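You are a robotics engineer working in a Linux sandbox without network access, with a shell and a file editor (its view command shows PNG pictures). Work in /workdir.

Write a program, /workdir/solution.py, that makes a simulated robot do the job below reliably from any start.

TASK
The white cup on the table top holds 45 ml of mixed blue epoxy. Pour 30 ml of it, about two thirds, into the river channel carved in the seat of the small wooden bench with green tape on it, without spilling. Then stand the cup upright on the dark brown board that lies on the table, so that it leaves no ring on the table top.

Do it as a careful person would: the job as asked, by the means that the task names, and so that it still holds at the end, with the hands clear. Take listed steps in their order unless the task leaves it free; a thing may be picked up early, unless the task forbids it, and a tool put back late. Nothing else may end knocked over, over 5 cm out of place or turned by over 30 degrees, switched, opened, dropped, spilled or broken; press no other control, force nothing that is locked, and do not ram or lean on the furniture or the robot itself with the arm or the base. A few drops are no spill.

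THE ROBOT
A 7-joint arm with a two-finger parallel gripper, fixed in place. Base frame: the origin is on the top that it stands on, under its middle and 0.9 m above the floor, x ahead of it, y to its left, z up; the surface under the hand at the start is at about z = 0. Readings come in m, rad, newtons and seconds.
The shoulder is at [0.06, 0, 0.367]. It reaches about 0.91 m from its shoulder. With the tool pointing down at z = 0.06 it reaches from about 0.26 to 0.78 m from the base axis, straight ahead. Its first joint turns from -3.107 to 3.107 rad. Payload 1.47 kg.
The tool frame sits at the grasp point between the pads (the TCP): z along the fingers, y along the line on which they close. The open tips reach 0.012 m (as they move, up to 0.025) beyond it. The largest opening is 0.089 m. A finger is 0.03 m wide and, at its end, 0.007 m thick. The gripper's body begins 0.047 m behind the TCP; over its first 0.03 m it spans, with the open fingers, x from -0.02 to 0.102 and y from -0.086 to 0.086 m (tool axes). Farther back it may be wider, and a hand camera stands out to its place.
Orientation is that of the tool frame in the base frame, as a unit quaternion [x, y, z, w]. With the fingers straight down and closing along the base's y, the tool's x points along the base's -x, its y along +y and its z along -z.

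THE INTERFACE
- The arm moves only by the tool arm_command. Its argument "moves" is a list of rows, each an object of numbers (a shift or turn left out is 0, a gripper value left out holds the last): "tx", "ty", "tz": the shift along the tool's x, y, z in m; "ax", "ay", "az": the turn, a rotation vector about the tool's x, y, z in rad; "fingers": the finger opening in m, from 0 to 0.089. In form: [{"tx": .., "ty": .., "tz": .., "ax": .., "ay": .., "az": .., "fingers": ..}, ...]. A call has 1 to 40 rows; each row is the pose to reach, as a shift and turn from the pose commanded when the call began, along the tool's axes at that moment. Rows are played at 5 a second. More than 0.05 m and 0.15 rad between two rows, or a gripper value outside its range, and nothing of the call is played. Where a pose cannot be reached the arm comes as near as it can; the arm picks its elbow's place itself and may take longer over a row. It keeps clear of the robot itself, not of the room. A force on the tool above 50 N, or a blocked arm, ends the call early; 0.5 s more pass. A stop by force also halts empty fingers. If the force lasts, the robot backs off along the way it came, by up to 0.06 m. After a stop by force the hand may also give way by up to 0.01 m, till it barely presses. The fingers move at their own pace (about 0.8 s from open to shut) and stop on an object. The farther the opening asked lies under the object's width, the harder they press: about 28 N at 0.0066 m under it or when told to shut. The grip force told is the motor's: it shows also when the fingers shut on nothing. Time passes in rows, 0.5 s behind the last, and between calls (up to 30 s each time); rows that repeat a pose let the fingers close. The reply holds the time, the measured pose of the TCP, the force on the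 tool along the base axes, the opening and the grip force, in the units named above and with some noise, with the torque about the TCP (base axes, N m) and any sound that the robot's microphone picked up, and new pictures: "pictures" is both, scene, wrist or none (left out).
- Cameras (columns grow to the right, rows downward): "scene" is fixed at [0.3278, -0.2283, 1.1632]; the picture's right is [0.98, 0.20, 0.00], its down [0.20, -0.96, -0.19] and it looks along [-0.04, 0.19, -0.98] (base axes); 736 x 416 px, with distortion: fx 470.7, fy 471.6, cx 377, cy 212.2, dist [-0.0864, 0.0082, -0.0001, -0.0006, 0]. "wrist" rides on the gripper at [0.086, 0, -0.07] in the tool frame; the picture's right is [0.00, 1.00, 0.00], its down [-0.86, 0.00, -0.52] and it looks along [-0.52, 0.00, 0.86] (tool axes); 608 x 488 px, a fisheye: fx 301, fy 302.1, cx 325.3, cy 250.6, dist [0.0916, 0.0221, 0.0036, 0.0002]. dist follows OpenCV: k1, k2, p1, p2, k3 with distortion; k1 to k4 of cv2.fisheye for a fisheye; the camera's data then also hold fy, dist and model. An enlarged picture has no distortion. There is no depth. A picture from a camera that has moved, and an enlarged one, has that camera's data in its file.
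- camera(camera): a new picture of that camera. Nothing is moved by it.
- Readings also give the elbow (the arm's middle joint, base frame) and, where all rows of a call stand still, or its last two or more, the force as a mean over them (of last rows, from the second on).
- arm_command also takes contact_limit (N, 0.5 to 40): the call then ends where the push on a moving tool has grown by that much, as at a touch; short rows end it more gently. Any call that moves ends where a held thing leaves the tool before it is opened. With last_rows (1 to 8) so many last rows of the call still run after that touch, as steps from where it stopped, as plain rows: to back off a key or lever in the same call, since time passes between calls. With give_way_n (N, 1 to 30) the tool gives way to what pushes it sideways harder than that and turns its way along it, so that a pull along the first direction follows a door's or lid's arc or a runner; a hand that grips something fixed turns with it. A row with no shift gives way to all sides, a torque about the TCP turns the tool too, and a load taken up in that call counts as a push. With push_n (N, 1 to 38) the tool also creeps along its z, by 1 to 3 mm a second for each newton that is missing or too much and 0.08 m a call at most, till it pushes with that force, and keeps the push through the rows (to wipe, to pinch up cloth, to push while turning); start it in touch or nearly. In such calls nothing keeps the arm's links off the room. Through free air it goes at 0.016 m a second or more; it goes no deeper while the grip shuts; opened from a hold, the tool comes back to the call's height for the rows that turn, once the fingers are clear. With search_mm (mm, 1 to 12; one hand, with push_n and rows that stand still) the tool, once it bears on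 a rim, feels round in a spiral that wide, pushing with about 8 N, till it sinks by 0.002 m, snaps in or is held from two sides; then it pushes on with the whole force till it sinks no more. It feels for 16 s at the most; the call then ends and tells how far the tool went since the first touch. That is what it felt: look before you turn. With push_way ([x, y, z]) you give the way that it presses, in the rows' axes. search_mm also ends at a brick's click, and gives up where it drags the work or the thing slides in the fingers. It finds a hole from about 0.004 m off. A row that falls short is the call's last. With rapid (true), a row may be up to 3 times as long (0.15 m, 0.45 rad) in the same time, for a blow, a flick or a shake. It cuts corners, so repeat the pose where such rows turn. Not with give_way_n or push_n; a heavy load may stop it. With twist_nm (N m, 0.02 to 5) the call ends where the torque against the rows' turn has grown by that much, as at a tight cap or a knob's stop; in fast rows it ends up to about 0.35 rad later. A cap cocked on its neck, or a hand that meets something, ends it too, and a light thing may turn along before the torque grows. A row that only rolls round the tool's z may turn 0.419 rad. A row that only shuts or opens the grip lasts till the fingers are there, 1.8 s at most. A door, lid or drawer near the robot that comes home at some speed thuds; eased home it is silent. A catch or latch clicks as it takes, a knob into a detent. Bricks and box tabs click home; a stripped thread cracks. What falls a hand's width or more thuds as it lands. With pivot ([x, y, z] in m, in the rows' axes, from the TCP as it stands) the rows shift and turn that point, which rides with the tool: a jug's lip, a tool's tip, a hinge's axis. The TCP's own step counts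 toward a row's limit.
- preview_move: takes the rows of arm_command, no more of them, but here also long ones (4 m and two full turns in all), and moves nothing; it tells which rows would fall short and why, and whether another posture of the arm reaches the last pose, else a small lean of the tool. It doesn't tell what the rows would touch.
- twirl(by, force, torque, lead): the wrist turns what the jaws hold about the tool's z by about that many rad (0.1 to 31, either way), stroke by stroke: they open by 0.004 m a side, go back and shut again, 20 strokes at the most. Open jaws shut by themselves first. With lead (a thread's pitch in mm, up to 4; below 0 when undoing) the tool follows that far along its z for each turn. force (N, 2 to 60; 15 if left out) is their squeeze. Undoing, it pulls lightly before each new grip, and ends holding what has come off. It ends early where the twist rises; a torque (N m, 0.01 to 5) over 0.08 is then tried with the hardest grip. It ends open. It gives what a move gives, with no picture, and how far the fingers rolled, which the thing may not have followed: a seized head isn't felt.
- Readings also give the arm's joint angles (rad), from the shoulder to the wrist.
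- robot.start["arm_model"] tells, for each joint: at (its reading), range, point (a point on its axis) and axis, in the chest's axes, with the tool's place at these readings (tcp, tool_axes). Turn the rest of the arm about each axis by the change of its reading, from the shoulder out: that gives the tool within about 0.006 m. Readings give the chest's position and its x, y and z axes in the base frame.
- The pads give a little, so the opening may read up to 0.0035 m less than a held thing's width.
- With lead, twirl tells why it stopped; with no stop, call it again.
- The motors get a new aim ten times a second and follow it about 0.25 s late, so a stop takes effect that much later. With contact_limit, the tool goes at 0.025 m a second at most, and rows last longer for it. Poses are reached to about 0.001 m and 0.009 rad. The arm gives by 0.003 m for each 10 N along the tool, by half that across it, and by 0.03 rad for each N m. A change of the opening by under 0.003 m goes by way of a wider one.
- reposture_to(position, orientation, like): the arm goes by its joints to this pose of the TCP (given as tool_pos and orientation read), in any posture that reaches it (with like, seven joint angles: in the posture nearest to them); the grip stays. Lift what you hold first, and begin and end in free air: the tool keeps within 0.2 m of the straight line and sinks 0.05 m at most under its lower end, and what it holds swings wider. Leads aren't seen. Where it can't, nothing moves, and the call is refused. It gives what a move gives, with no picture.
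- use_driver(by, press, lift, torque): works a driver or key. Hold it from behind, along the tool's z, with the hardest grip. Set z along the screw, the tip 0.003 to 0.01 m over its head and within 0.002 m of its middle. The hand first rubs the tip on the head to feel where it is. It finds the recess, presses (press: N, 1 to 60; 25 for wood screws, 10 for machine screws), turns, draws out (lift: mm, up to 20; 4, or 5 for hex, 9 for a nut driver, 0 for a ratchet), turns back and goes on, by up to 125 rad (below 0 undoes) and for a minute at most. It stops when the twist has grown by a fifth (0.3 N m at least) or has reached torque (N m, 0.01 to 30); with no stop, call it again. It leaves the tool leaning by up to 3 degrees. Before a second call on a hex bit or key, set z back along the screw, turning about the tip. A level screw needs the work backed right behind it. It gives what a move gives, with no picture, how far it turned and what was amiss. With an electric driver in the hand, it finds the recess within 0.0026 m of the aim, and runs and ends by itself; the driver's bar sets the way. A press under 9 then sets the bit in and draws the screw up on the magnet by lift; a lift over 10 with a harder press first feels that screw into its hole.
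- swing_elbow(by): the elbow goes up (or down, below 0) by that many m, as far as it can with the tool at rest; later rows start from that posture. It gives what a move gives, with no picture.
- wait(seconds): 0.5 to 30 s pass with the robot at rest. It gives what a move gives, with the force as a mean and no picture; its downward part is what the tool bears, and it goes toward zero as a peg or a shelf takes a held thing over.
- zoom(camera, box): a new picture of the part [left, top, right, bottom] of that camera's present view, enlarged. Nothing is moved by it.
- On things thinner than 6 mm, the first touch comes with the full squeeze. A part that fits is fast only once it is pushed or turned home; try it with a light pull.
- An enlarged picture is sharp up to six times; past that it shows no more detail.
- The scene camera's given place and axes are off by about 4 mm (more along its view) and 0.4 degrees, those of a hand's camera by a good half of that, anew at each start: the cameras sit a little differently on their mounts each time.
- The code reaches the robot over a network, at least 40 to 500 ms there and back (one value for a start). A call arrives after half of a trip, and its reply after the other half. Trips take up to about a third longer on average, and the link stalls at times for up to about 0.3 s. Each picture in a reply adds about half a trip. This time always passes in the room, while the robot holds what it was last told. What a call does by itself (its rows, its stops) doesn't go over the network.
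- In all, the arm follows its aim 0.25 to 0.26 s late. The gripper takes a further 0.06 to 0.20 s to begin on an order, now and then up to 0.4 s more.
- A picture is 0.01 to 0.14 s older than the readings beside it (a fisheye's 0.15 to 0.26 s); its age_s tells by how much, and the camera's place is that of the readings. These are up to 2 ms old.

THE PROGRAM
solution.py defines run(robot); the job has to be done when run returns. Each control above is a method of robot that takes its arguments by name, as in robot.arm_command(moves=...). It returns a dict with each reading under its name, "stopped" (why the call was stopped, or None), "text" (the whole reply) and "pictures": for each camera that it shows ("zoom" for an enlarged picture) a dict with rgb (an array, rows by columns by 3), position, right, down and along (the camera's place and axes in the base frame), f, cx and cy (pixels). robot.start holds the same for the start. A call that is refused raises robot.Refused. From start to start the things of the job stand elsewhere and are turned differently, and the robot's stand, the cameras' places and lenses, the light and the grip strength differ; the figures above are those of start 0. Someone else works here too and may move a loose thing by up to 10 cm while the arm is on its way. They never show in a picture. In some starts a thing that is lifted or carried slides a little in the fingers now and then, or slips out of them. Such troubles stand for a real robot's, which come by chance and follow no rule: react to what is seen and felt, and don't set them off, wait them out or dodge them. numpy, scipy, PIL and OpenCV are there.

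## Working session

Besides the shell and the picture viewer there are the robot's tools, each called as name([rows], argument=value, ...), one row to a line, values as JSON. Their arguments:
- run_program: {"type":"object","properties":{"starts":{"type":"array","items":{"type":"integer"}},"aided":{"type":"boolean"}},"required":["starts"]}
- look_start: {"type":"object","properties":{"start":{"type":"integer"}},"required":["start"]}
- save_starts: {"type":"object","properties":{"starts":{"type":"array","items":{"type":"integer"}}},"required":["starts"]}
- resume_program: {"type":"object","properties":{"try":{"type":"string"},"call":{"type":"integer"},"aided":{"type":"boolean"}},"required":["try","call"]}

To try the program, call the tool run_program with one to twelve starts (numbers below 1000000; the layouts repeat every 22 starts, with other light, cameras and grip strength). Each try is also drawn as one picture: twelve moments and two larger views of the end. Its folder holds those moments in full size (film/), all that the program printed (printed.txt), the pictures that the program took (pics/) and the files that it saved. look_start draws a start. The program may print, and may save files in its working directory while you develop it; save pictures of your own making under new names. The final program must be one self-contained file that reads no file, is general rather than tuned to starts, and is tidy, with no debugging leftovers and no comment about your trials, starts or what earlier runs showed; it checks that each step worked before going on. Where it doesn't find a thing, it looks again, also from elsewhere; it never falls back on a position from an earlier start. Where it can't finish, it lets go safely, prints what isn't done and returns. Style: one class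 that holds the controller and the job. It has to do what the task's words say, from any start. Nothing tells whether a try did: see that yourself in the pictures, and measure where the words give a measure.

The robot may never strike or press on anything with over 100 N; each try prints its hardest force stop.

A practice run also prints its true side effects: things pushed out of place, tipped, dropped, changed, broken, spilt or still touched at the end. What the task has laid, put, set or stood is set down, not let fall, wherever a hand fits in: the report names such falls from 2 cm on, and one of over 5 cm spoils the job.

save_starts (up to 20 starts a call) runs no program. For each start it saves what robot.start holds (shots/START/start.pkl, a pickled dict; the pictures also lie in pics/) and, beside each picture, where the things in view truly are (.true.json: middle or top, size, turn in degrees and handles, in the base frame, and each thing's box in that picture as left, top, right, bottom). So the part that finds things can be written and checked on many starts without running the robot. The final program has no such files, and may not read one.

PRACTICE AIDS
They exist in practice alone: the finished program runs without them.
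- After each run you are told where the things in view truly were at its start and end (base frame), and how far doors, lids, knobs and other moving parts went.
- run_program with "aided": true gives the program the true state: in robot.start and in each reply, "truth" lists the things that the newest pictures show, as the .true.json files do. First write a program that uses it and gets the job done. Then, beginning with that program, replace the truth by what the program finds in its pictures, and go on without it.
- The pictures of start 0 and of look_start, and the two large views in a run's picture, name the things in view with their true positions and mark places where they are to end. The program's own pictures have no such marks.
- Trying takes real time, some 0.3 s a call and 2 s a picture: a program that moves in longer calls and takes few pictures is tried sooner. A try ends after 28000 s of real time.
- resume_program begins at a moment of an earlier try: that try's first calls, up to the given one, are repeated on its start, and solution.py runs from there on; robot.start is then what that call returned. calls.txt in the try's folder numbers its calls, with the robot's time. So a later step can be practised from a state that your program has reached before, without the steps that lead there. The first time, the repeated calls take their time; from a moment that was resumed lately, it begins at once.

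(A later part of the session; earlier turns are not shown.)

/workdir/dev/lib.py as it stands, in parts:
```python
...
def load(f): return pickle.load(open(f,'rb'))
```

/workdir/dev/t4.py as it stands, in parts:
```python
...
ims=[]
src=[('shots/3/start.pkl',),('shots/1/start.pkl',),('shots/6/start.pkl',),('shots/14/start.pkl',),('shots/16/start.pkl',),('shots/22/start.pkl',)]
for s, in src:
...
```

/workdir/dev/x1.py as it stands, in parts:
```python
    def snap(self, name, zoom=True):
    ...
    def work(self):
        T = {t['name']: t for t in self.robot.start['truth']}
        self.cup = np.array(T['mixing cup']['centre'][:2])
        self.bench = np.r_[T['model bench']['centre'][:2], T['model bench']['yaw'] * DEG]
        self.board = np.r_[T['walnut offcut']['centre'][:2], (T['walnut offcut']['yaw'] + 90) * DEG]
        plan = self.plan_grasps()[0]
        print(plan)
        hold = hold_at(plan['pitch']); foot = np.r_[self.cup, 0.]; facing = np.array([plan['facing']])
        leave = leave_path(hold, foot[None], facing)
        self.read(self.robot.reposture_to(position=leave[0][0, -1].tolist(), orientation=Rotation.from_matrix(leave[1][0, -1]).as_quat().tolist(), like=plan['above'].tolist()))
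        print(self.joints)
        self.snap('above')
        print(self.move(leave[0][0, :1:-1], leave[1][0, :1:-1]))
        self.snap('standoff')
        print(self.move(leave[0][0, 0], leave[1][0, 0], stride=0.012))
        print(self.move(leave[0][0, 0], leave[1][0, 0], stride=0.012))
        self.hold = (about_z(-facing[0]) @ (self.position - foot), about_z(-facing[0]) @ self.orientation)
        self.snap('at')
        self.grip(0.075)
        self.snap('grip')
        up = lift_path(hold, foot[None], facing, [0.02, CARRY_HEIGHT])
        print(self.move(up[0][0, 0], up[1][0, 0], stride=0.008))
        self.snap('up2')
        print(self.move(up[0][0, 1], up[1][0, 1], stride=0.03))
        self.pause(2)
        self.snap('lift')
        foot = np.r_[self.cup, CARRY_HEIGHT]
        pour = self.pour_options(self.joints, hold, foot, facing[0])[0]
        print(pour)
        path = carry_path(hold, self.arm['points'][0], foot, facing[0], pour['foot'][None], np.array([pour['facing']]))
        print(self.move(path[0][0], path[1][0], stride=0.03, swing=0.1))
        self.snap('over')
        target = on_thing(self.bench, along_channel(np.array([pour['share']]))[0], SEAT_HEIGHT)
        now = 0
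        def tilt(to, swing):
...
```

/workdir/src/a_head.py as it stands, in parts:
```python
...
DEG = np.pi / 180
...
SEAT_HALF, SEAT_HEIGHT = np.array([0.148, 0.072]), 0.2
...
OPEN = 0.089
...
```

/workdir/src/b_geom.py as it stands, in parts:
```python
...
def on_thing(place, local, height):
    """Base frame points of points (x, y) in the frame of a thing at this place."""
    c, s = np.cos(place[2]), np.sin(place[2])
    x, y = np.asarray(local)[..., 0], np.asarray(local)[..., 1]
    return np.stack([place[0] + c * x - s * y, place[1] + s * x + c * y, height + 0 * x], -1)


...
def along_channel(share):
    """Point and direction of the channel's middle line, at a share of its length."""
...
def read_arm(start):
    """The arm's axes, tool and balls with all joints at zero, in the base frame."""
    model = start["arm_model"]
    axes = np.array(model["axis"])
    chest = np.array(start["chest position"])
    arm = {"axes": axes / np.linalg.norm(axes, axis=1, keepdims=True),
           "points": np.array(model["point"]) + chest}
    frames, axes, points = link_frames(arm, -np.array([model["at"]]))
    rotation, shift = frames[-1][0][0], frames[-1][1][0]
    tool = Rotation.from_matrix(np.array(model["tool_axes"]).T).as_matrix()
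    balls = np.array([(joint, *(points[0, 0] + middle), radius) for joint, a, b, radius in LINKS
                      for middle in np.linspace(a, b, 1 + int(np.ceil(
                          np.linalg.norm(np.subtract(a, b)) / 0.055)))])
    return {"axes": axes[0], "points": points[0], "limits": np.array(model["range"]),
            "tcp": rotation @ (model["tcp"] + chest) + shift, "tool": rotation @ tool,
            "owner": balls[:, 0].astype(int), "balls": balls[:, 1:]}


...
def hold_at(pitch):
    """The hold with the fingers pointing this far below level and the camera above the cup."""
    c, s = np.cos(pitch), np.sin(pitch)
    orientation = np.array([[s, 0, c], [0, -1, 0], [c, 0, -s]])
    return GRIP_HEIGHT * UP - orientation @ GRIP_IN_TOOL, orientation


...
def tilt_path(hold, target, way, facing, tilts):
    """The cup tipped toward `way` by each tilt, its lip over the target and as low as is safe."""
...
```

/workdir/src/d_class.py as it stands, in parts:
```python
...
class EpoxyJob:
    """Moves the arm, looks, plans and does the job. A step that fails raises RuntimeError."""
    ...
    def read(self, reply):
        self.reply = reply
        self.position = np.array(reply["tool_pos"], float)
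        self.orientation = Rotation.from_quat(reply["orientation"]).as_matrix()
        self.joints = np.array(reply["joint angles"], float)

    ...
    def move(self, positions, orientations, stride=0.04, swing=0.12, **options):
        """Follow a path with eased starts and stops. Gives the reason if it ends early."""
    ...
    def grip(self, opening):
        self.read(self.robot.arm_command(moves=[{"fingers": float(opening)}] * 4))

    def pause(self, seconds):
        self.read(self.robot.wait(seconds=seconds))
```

View /workdir/runs/011_start3/film.png

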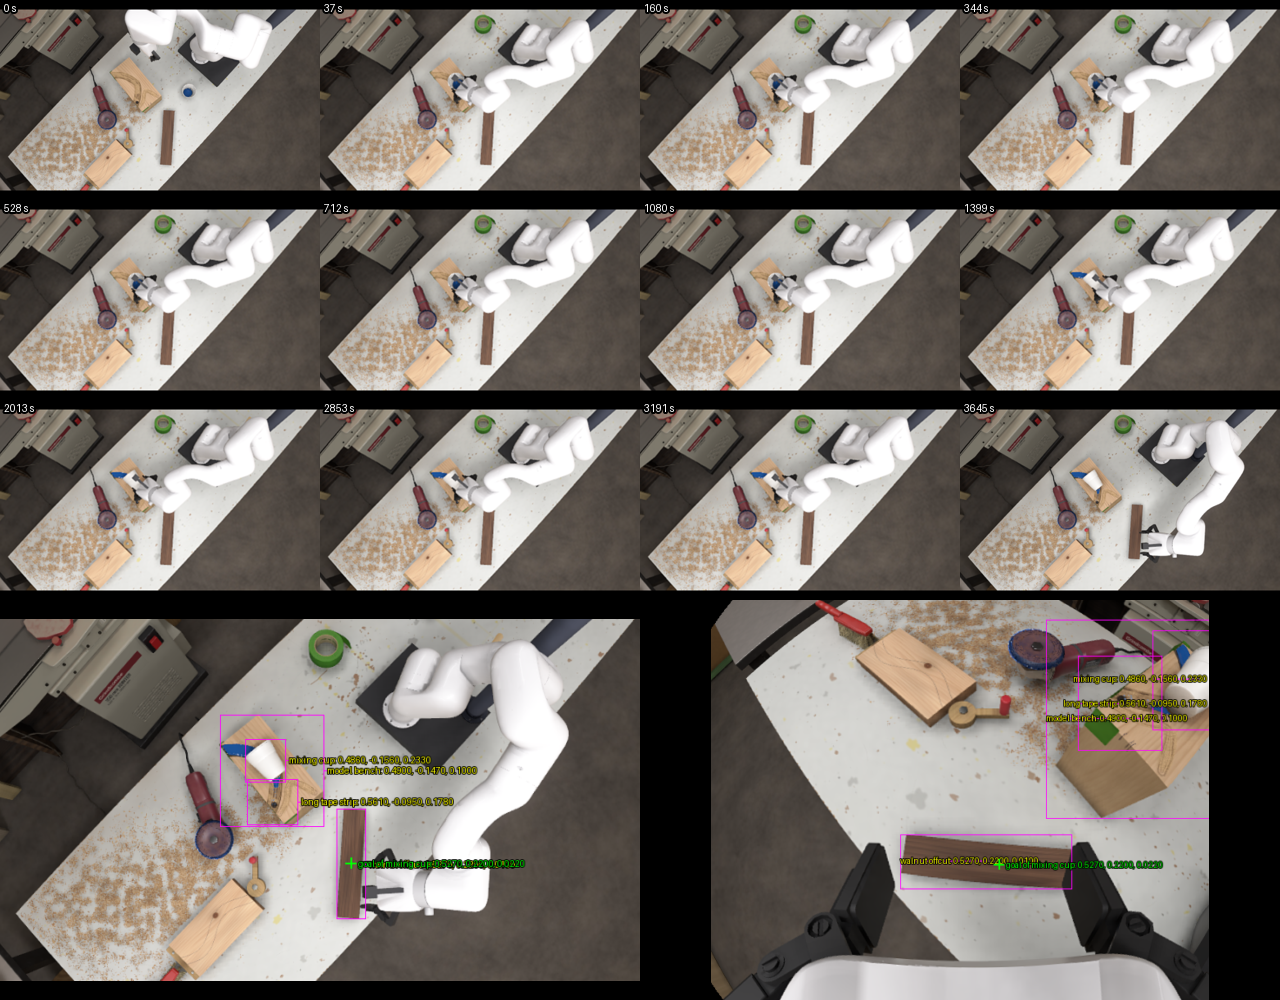

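```bash
cd /workdir; cat > dev/x4.py <<'E'

    def work(self):
        T = {t['name']: t for t in self.robot.start['truth']}
        self.bench = np.r_[0.49, -0.147, 83 * DEG]
        self.hold = hold_at(45 * DEG)
        way = np.array([4.784132349168433])
        target = on_thing(self.bench, along_channel(np.array([0.52]))[0], SEAT_HEIGHT)
        now = 0
        def tilt(to, swing):
            nonlocal now
            p = tilt_path(self.hold, target, way, way, np.linspace(now, to, 8)[1:] * DEG)
            r = self.move(p[0][0], p[1][0], stride=0.02, swing=swing, pictures='wrist')
            now = to
            att = self.orientation @ self.hold[1].T; foot = self.position - att @ self.hold[0]
            print(to, r, self.reply['time_s'], self.reply['finger_gap'], self.reply['grip_force'], self.reply['ft_force'], np.round(foot + att[:, 2] * .047, 4),
                  [(t['centre'], t['tilt']) for t in self.reply['truth'] if 'cup' in t['name']])
            return r
        tilt(62, 0.06)
        for t in range(64, 83, 2):
            if tilt(t, 0.006): break


def run(robot):
    class R:
        start = dict(robot.start, **{k: v for k, v in START.items() if k not in robot.start})
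        def __getattr__(self, n): return getattr(robot, n)
    r = R(); r.start.update(robot.wait(seconds=0.5))
    EpoxyJob(r).work()
E
python3 - <<'E'
import pickle
d=pickle.load(open('shots/3/start.pkl','rb'))
open('dev/x4.py','a').write('START = '+repr({k:d[k] for k in ('arm_model','chest position')})+'\n')
E
cat src/a_head.py src/b_geom.py src/c_vision.py src/d_class.py src/e_plan.py dev/x4.py > solution.py; python3 -c "import solution"
```

```text
(no output)
```

resume_program(try="runs/011_start3", call=27, aided=true)

```text
start 3: the program ran to its end; ended at 56 s after 7 calls; force stops 0; side effects: mixing cup tipped; picture: runs/012_start3/film.png
truly, at the start (base frame, m): mixing cup middle [0.284, 0.103, 0.047], turned 27.0 degrees; model bench middle [0.49, -0.147, 0.1], turned 83.0 degrees; walnut offcut middle [0.592, 0.207, 0.01], turned -50.0 degrees; long tape strip middle [0.561, -0.095, 0.178], turned 83.0 degrees; short tape strip middle [0.541, -0.268, 0.183], turned 83.0 degrees
truly, at the end (base frame, m): mixing cup middle [0.484, -0.13, 0.234], turned 35.0 degrees; model bench middle [0.49, -0.147, 0.1], turned 83.0 degrees; walnut offcut middle [0.592, 0.207, 0.01], turned -50.0 degrees; long tape strip middle [0.561, -0.095, 0.178], turned 83.0 degrees; short tape strip middle [0.541, -0.268, 0.183], turned 83.0 degrees; rasp disc middle [0.767, -0.143, 0.101], turned to 0.0 degrees (shut 0.0, open 360.0); angle grinder middle [0.722, -0.255, 0.043], turned -112.0 degrees; grinder switch middle [0.765, -0.243, 0.037], slid to 0.0 (shut 0.0, open 0.012); cam clamp lever middle [0.778, 0.026, 0.016], turned to 0.0 degrees (shut 0.0, open 90.0)
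truly, parts that move: rasp disc turns from 0 (shut) to 360 (open) degrees: 0 at the start, 0 to 0 on the way, 0 at the end; grinder switch slides from 0 (shut) to 12 (open) mm: 0 at the start, 0 to 0 on the way, 0 at the end; cam clamp lever turns from 0 (shut) to 90 (open) degrees: 0 at the start, 0 to 0 on the way, 0 at the end
62 None 41.8 0.0764 2.9 [-0.5, 0.7, -1.3] [ 0.4793 -0.0938  0.2662] [([0.48, -0.097, 0.262], 53)]
64 None 44.6 0.0764 3.3 [-0.1, 1.2, -0.5] [ 0.4799 -0.0957  0.2654] [([0.48, -0.099, 0.261], 55)]
66 None 47.5 0.0764 2.9 [-0.3, 0.1, -0.5] [ 0.4802 -0.0961  0.2636] [([0.48, -0.099, 0.259], 58)]
68 None 50.2 0.0764 3.6 [-0.3, 0.5, -0.7] [ 0.479  -0.0976  0.2626] [([0.479, -0.1, 0.258], 59)]
70 None 53.0 0.0764 3.2 [-0.1, 0.6, 0.1] [ 0.4792 -0.098   0.2616] [([0.48, -0.101, 0.257], 61)]
72 stopped in row 10: the held thing left the tool; the commanded pose is now the measured one 56.2 0.0747 0.1 [0.0, -0.1, -0.1] [ 0.4803 -0.0984  0.2603] [([0.484, -0.13, 0.234], 82)]
```

```bash
cd /workdir; sed -i 's/^        tilt(62, 0.06)$/        self.grip(0.071); print(self.reply["text"])\n        for t in (15, 30, 45, 55, 62): tilt(t, 0.06)/' dev/x4.py
cat src/a_head.py src/b_geom.py src/c_vision.py src/d_class.py src/e_plan.py dev/x4.py > solution.py; python3 -c "import solution"
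```

```text
(no output)
```

resume_program(try="runs/011_start3", call=27, aided=true)

```text
start 3: the program ran to its end; ended at 77 s after 17 calls; force stops 0; side effects: mixing cup tipped; mixing cup is still touched; picture: runs/013_start3/film.png
truly, at the start (base frame, m): mixing cup middle [0.284, 0.103, 0.047], turned 27.0 degrees; model bench middle [0.49, -0.147, 0.1], turned 83.0 degrees; walnut offcut middle [0.592, 0.207, 0.01], turned -50.0 degrees; long tape strip middle [0.561, -0.095, 0.178], turned 83.0 degrees; short tape strip middle [0.541, -0.268, 0.183], turned 83.0 degrees
truly, at the end (base frame, m): mixing cup middle [0.48, -0.104, 0.254], turned 35.0 degrees; model bench middle [0.49, -0.147, 0.1], turned 83.0 degrees; walnut offcut middle [0.592, 0.207, 0.01], turned -50.0 degrees; long tape strip middle [0.561, -0.095, 0.178], turned 83.0 degrees; short tape strip middle [0.541, -0.268, 0.183], turned 83.0 degrees; rasp disc middle [0.767, -0.143, 0.101], turned to 0.0 degrees (shut 0.0, open 360.0); angle grinder middle [0.722, -0.255, 0.043], turned -112.0 degrees; grinder switch middle [0.765, -0.243, 0.037], slid to 0.0 (shut 0.0, open 0.012); cam clamp lever middle [0.778, 0.026, 0.016], turned to 0.0 degrees (shut 0.0, open 90.0)
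truly, parts that move: rasp disc turns from 0 (shut) to 360 (open) degrees: 0 at the start, 0 to 0 on the way, 0 at the end; grinder switch slides from 0 (shut) to 12 (open) mm: 0 at the start, 0 to 0 on the way, 0 at the end; cam clamp lever turns from 0 (shut) to 90 (open) degrees: 0 at the start, 0 to 0 on the way, 0 at the end
time_s: 38.4
tool_pos: [0.482, -0.0994, 0.3199]
orientation: [0.679, -0.628, 0.28, 0.26]
ft_force: [0.2, 0.1, -0.8]
mean force: [-0.12, -0.05, -0.56]
torque: [0.0, 0.03, -0.02]
finger_gap: 0.0737
grip_force: 8.8
joint angles: [-1.405, -0.737, 1.368, 2.365, -0.077, 0.831, 1.484]
elbow: [0.0806, 0.1928, 0.5928]
joints allow a turn about the tool's z of: [2.443, -5.061]
chest position: [0.0, -0.0, 0.3671]
chest axes: [[1.0, 0.0, 0.0], [0.0, 1.0, 0.0], [0.0, 0.0, 1.0]]
15 None 40.7 0.0737 8.3 [0.1, 0.9, 0.1] [ 0.4804 -0.1013  0.2975] [([0.481, -0.103, 0.296], 15)]
30 None 43.1 0.0737 7.9 [0.8, 0.0, 0.4] [ 0.4793 -0.0949  0.2882] [([0.479, -0.096, 0.287], 30)]
45 None 45.5 0.0737 8.0 [-0.5, -1.1, -0.9] [ 0.4789 -0.0948  0.2757] [([0.479, -0.095, 0.274], 45)]
55 None 47.4 0.0737 7.9 [-0.1, -0.2, -0.8] [ 0.4804 -0.0923  0.2683] [([0.48, -0.093, 0.266], 55)]
62 None 49.4 0.0737 7.9 [-0.5, 0.4, -1.0] [ 0.479  -0.0952  0.2654] [([0.479, -0.095, 0.264], 62)]
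64 None 52.0 0.0737 8.2 [0.8, 0.1, -0.6] [ 0.4804 -0.0961  0.265 ] [([0.481, -0.096, 0.263], 64)]
66 None 54.8 0.0737 7.4 [-0.5, -0.2, -0.4] [ 0.4789 -0.0956  0.2639] [([0.479, -0.095, 0.262], 66)]
68 None 57.6 0.0737 7.8 [-0.2, -0.6, -0.4] [ 0.4793 -0.0977  0.2627] [([0.48, -0.098, 0.261], 68)]
70 None 60.3 0.0737 8.3 [0.4, 0.9, -0.3] [ 0.4798 -0.0975  0.2615] [([0.48, -0.097, 0.26], 70)]
72 None 63.3 0.0737 7.8 [0.5, -0.5, -0.7] [ 0.4801 -0.099   0.2603] [([0.48, -0.099, 0.259], 72)]
74 None 65.9 0.0737 7.7 [0.3, -0.2, 0.0] [ 0.4798 -0.099   0.2603] [([0.48, -0.099, 0.258], 73)]
76 None 68.7 0.0737 7.7 [0.2, -0.7, -0.9] [ 0.4804 -0.102   0.2582] [([0.48, -0.102, 0.256], 76)]
78 None 71.5 0.0737 8.2 [-0.1, -0.2, 0.2] [ 0.4795 -0.101   0.2574] [([0.479, -0.101, 0.256], 78)]
80 None 74.0 0.0737 8.3 [-1.1, 0.4, -0.8] [ 0.4803 -0.1038  0.2546] [([0.48, -0.103, 0.253], 80)]
82 None 76.6 0.0737 7.7 [-0.4, 0.2, -1.2] [ 0.4798 -0.1047  0.2555] [([0.48, -0.104, 0.254], 82)]
```

```bash
cd /workdir; python3 - <<'E'
s=open('dev/x1.py').read()
a=s.index("        self.snap('above')"); b=s.index("def run(robot)")
s=s[:a]+'''        self.move(leave[0][0, :1:-1], leave[1][0, :1:-1])
        self.move(leave[0][0, 0], leave[1][0, 0], stride=0.012)
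        self.move(leave[0][0, 0], leave[1][0, 0], stride=0.012)
        for g in (0.074, 0.072, 0.071, 0.070, 0.069, 0.068, 0.067, 0.066, 0.065, 0.063, 0.061):
            self.grip(g); t = self.reply['text']; f = [self.reply['grip_force']]
            for _ in range(3):
                self.pause(0.5); t += self.reply['text']; f.append(self.reply['grip_force'])
            print(g, self.reply['finger_gap'], np.round(np.mean(f), 1), self.reply['mean force'][2], 'crack' in t)
            if 'crack' in t: break
            self.grip(0.086)
        self.grip(OPEN)
        self.move(leave[0][0, 1:], leave[1][0, 1:])


'''+s[b:]
s=s.replace("        print(plan)\n","").replace("        print(self.joints)\n","")
s=s.replace("T = {t['name']: t for t in self.robot.start['truth']}","T = {t['name']: t for t in self.robot.start['truth']}")
open('dev/x5.py','w').write(s)
E
cat src/a_head.py src/b_geom.py src/c_vision.py src/d_class.py src/e_plan.py dev/x5.py > solution.py; python3 -c "import solution"
```

```text
(no output)
```

run_program(starts=[3,5,9,1], aided=true)

```text
start 3: the program ran to its end; ended at 87 s after 55 calls; force stops 0; side effects: mixing cup broken; picture: runs/014_start3/film.png
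truly, at the start (base frame, m): mixing cup middle [0.284, 0.103, 0.047], turned 27.0 degrees; model bench middle [0.49, -0.147, 0.1], turned 83.0 degrees; walnut offcut middle [0.592, 0.207, 0.01], turned -50.0 degrees; long tape strip middle [0.561, -0.095, 0.178], turned 83.0 degrees; short tape strip middle [0.541, -0.268, 0.183], turned 83.0 degrees
truly, at the end (base frame, m): mixing cup middle [0.279, 0.099, 0.047], turned 27.0 degrees; model bench middle [0.49, -0.147, 0.1], turned 83.0 degrees; walnut offcut middle [0.592, 0.207, 0.01], turned -50.0 degrees; long tape strip middle [0.561, -0.095, 0.178], turned 83.0 degrees
0.074 0.0756 5.8 1.2 False
0.072 0.0745 8.8 3.51 False
0.071 0.0737 9.2 3.34 False
0.07 0.0727 9.9 1.59 False
0.069 0.0725 10.2 3.56 False
0.068 0.071 10.5 1.63 False
0.067 0.0703 10.6 1.5 False
0.066 0.0688 11.3 3.26 False
0.065 0.0684 12.2 4.11 False
0.063 0.0669 12.1 2.96 True

start 5: the program ran to its end; ended at 81 s after 45 calls; force stops 0; side effects: mixing cup broken; picture: runs/014_start5/film.png
truly, at the start (base frame, m): mixing cup middle [0.596, -0.327, 0.047], turned -164.0 degrees; model bench middle [0.696, 0.106, 0.1], turned 91.0 degrees; walnut offcut middle [0.804, -0.279, 0.01], turned 19.0 degrees; rasp disc middle [0.233, -0.057, 0.101], turned to 0.0 degrees (shut 0.0, open 360.0)
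truly, at the end (base frame, m): mixing cup middle [0.6, -0.323, 0.047], turned -163.0 degrees; model bench middle [0.696, 0.106, 0.1], turned 91.0 degrees; walnut offcut middle [0.804, -0.279, 0.01], turned 19.0 degrees
truly, parts that move: rasp disc turns from 0 (shut) to 360 (open) degrees: 0 at the start, 0 to 0 on the way, 0 at the end; cam clamp lever turns from 0 (shut) to 90 (open) degrees: 0 at the start, 0 to 0 on the way, 0 at the end
0.074 0.077 6.1 2.52 False
0.072 0.0752 7.3 2.72 False
0.071 0.0741 7.7 2.49 False
0.07 0.0731 7.9 2.59 False
0.069 0.072 8.3 2.37 False
0.068 0.0714 8.4 2.94 False
0.067 0.0704 8.6 2.63 False
0.066 0.0699 8.6 2.42 True

start 9: the program ran to its end; ended at 60 s after 35 calls; force stops 0; side effects: mixing cup broken; picture: runs/014_start9/film.png
truly, at the start (base frame, m): mixing cup middle [0.569, -0.169, 0.047], turned 108.0 degrees; model bench middle [0.764, -0.056, 0.1], turned -70.0 degrees; walnut offcut middle [0.622, -0.474, 0.01], turned 142.0 degrees
truly, at the end (base frame, m): mixing cup middle [0.57, -0.166, 0.047], turned 108.0 degrees; model bench middle [0.764, -0.056, 0.1], turned -70.0 degrees; walnut offcut middle [0.622, -0.474, 0.01], turned 142.0 degrees; long tape strip middle [0.733, -0.136, 0.178], turned -70.0 degrees; short tape strip middle [0.657, 0.028, 0.183], turned -70.0 degrees; rasp disc middle [0.283, -0.057, 0.101], turned to 0.0 degrees (shut 0.0, open 360.0); cam clamp lever middle [0.272, -0.226, 0.016], turned to 0.0 degrees (shut 0.0, open 90.0)
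truly, parts that move: rasp disc turns from 0 (shut) to 360 (open) degrees: 0 at the start, 0 to 0 on the way, 0 at the end; cam clamp lever turns from 0 (shut) to 90 (open) degrees: 0 at the start, 0 to 0 on the way, 0 at the end
0.074 0.0759 7.4 2.77 False
0.072 0.0734 7.1 2.6 False
0.071 0.0726 5.9 2.48 False
0.07 0.0717 6.2 2.58 False
0.069 0.0714 8.8 2.91 False
0.068 0.0701 8.8 4.36 True

start 1: the program ran to its end; ended at 65 s after 40 calls; force stops 0; side effects: mixing cup broken; picture: runs/014_start1/film.png
truly, at the start (base frame, m): mixing cup middle [0.355, 0.043, 0.047], turned 173.0 degrees; model bench middle [0.414, -0.194, 0.1], turned -140.0 degrees; walnut offcut middle [0.558, 0.223, 0.01], turned -174.0 degrees
truly, at the end (base frame, m): mixing cup middle [0.352, 0.042, 0.047], turned 172.0 degrees; model bench middle [0.414, -0.194, 0.1], turned -140.0 degrees; walnut offcut middle [0.558, 0.223, 0.01], turned -174.0 degrees; short tape strip middle [0.46, -0.066, 0.183], turned -140.0 degrees; long tape strip middle [0.322, -0.19, 0.178], turned -140.0 degrees
truly, parts that move: clamp drawer slides from 0 (shut) to 380 (open) mm: 0 at the start, 0 to 0 on the way, 0 at the end; cam clamp lever turns from 0 (shut) to 90 (open) degrees: 0 at the start, 0 to 0 on the way, 0 at the end; rasp disc turns from 0 (shut) to 360 (open) degrees: 0 at the start, 0 to 0 on the way, 0 at the end
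0.074 0.076 5.8 1.16 False
0.072 0.0747 8.2 2.85 False
0.071 0.0735 8.3 3.1 False
0.07 0.0723 8.3 3.17 False
0.069 0.0716 7.7 1.21 False
0.068 0.0707 8.4 3.32 False
0.067 0.0688 9.0 3.15 True
```

```bash
cd /workdir; for d in runs/009* runs/01*; do echo $d $(stat -c '%y' $d/solution.py $d/pics/000_scene.png $d/film.png 2>/dev/null | cut -c12-19); done; stat -c '%y %n' runs/010_start9/s*.pkl runs/011_start3/s*.pkl runs/009_start5/{above,end}.pkl | cut -c12-19,36-
```

```text
runs/009_start5 19:09:32 00:00:00 00:00:00
runs/010_start9 19:26:51 00:00:00 00:00:00
runs/011_start3 20:28:21 00:00:00 00:00:00
runs/012_start3 21:58:10 00:00:00
runs/013_start3 22:01:30 00:00:00
runs/014_start1 22:10:11 00:00:00 00:00:00
runs/014_start3 22:10:11 00:00:00 00:00:00
runs/014_start5 22:10:11 00:00:00 00:00:00
runs/014_start9 22:10:11 00:00:00 00:00:00
19:30:19 runs/010_start9/s0.pkl
19:37:17 runs/010_start9/s1.pkl
19:40:30 runs/010_start9/s1w.pkl
19:42:00 runs/010_start9/s2.pkl
19:45:19 runs/010_start9/s2w.pkl
19:47:14 runs/010_start9/s3.pkl
19:51:10 runs/010_start9/s3w.pkl
19:53:24 runs/010_start9/s4.pkl
19:57:54 runs/010_start9/s4w.pkl
19:59:45 runs/010_start9/s5.pkl
20:04:48 runs/010_start9/s5w.pkl
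20:07:15 runs/010_start9/s6.pkl
20:15:28 runs/010_start9/s6w.pkl
19:27:13 runs/010_start9/standoff.pkl
20:29:55 runs/011_start3/s0.pkl
20:51:19 runs/011_start3/s0w.pkl
20:53:22 runs/011_start3/s1.pkl
21:16:59 runs/011_start3/s1w.pkl
21:22:16 runs/011_start3/s2.pkl
21:44:06 runs/011_start3/s2w.pkl
20:28:41 runs/011_start3/standoff.pkl
19:09:50 runs/009_start5/above.pkl
19:20:31 runs/009_start5/end.pkl
```

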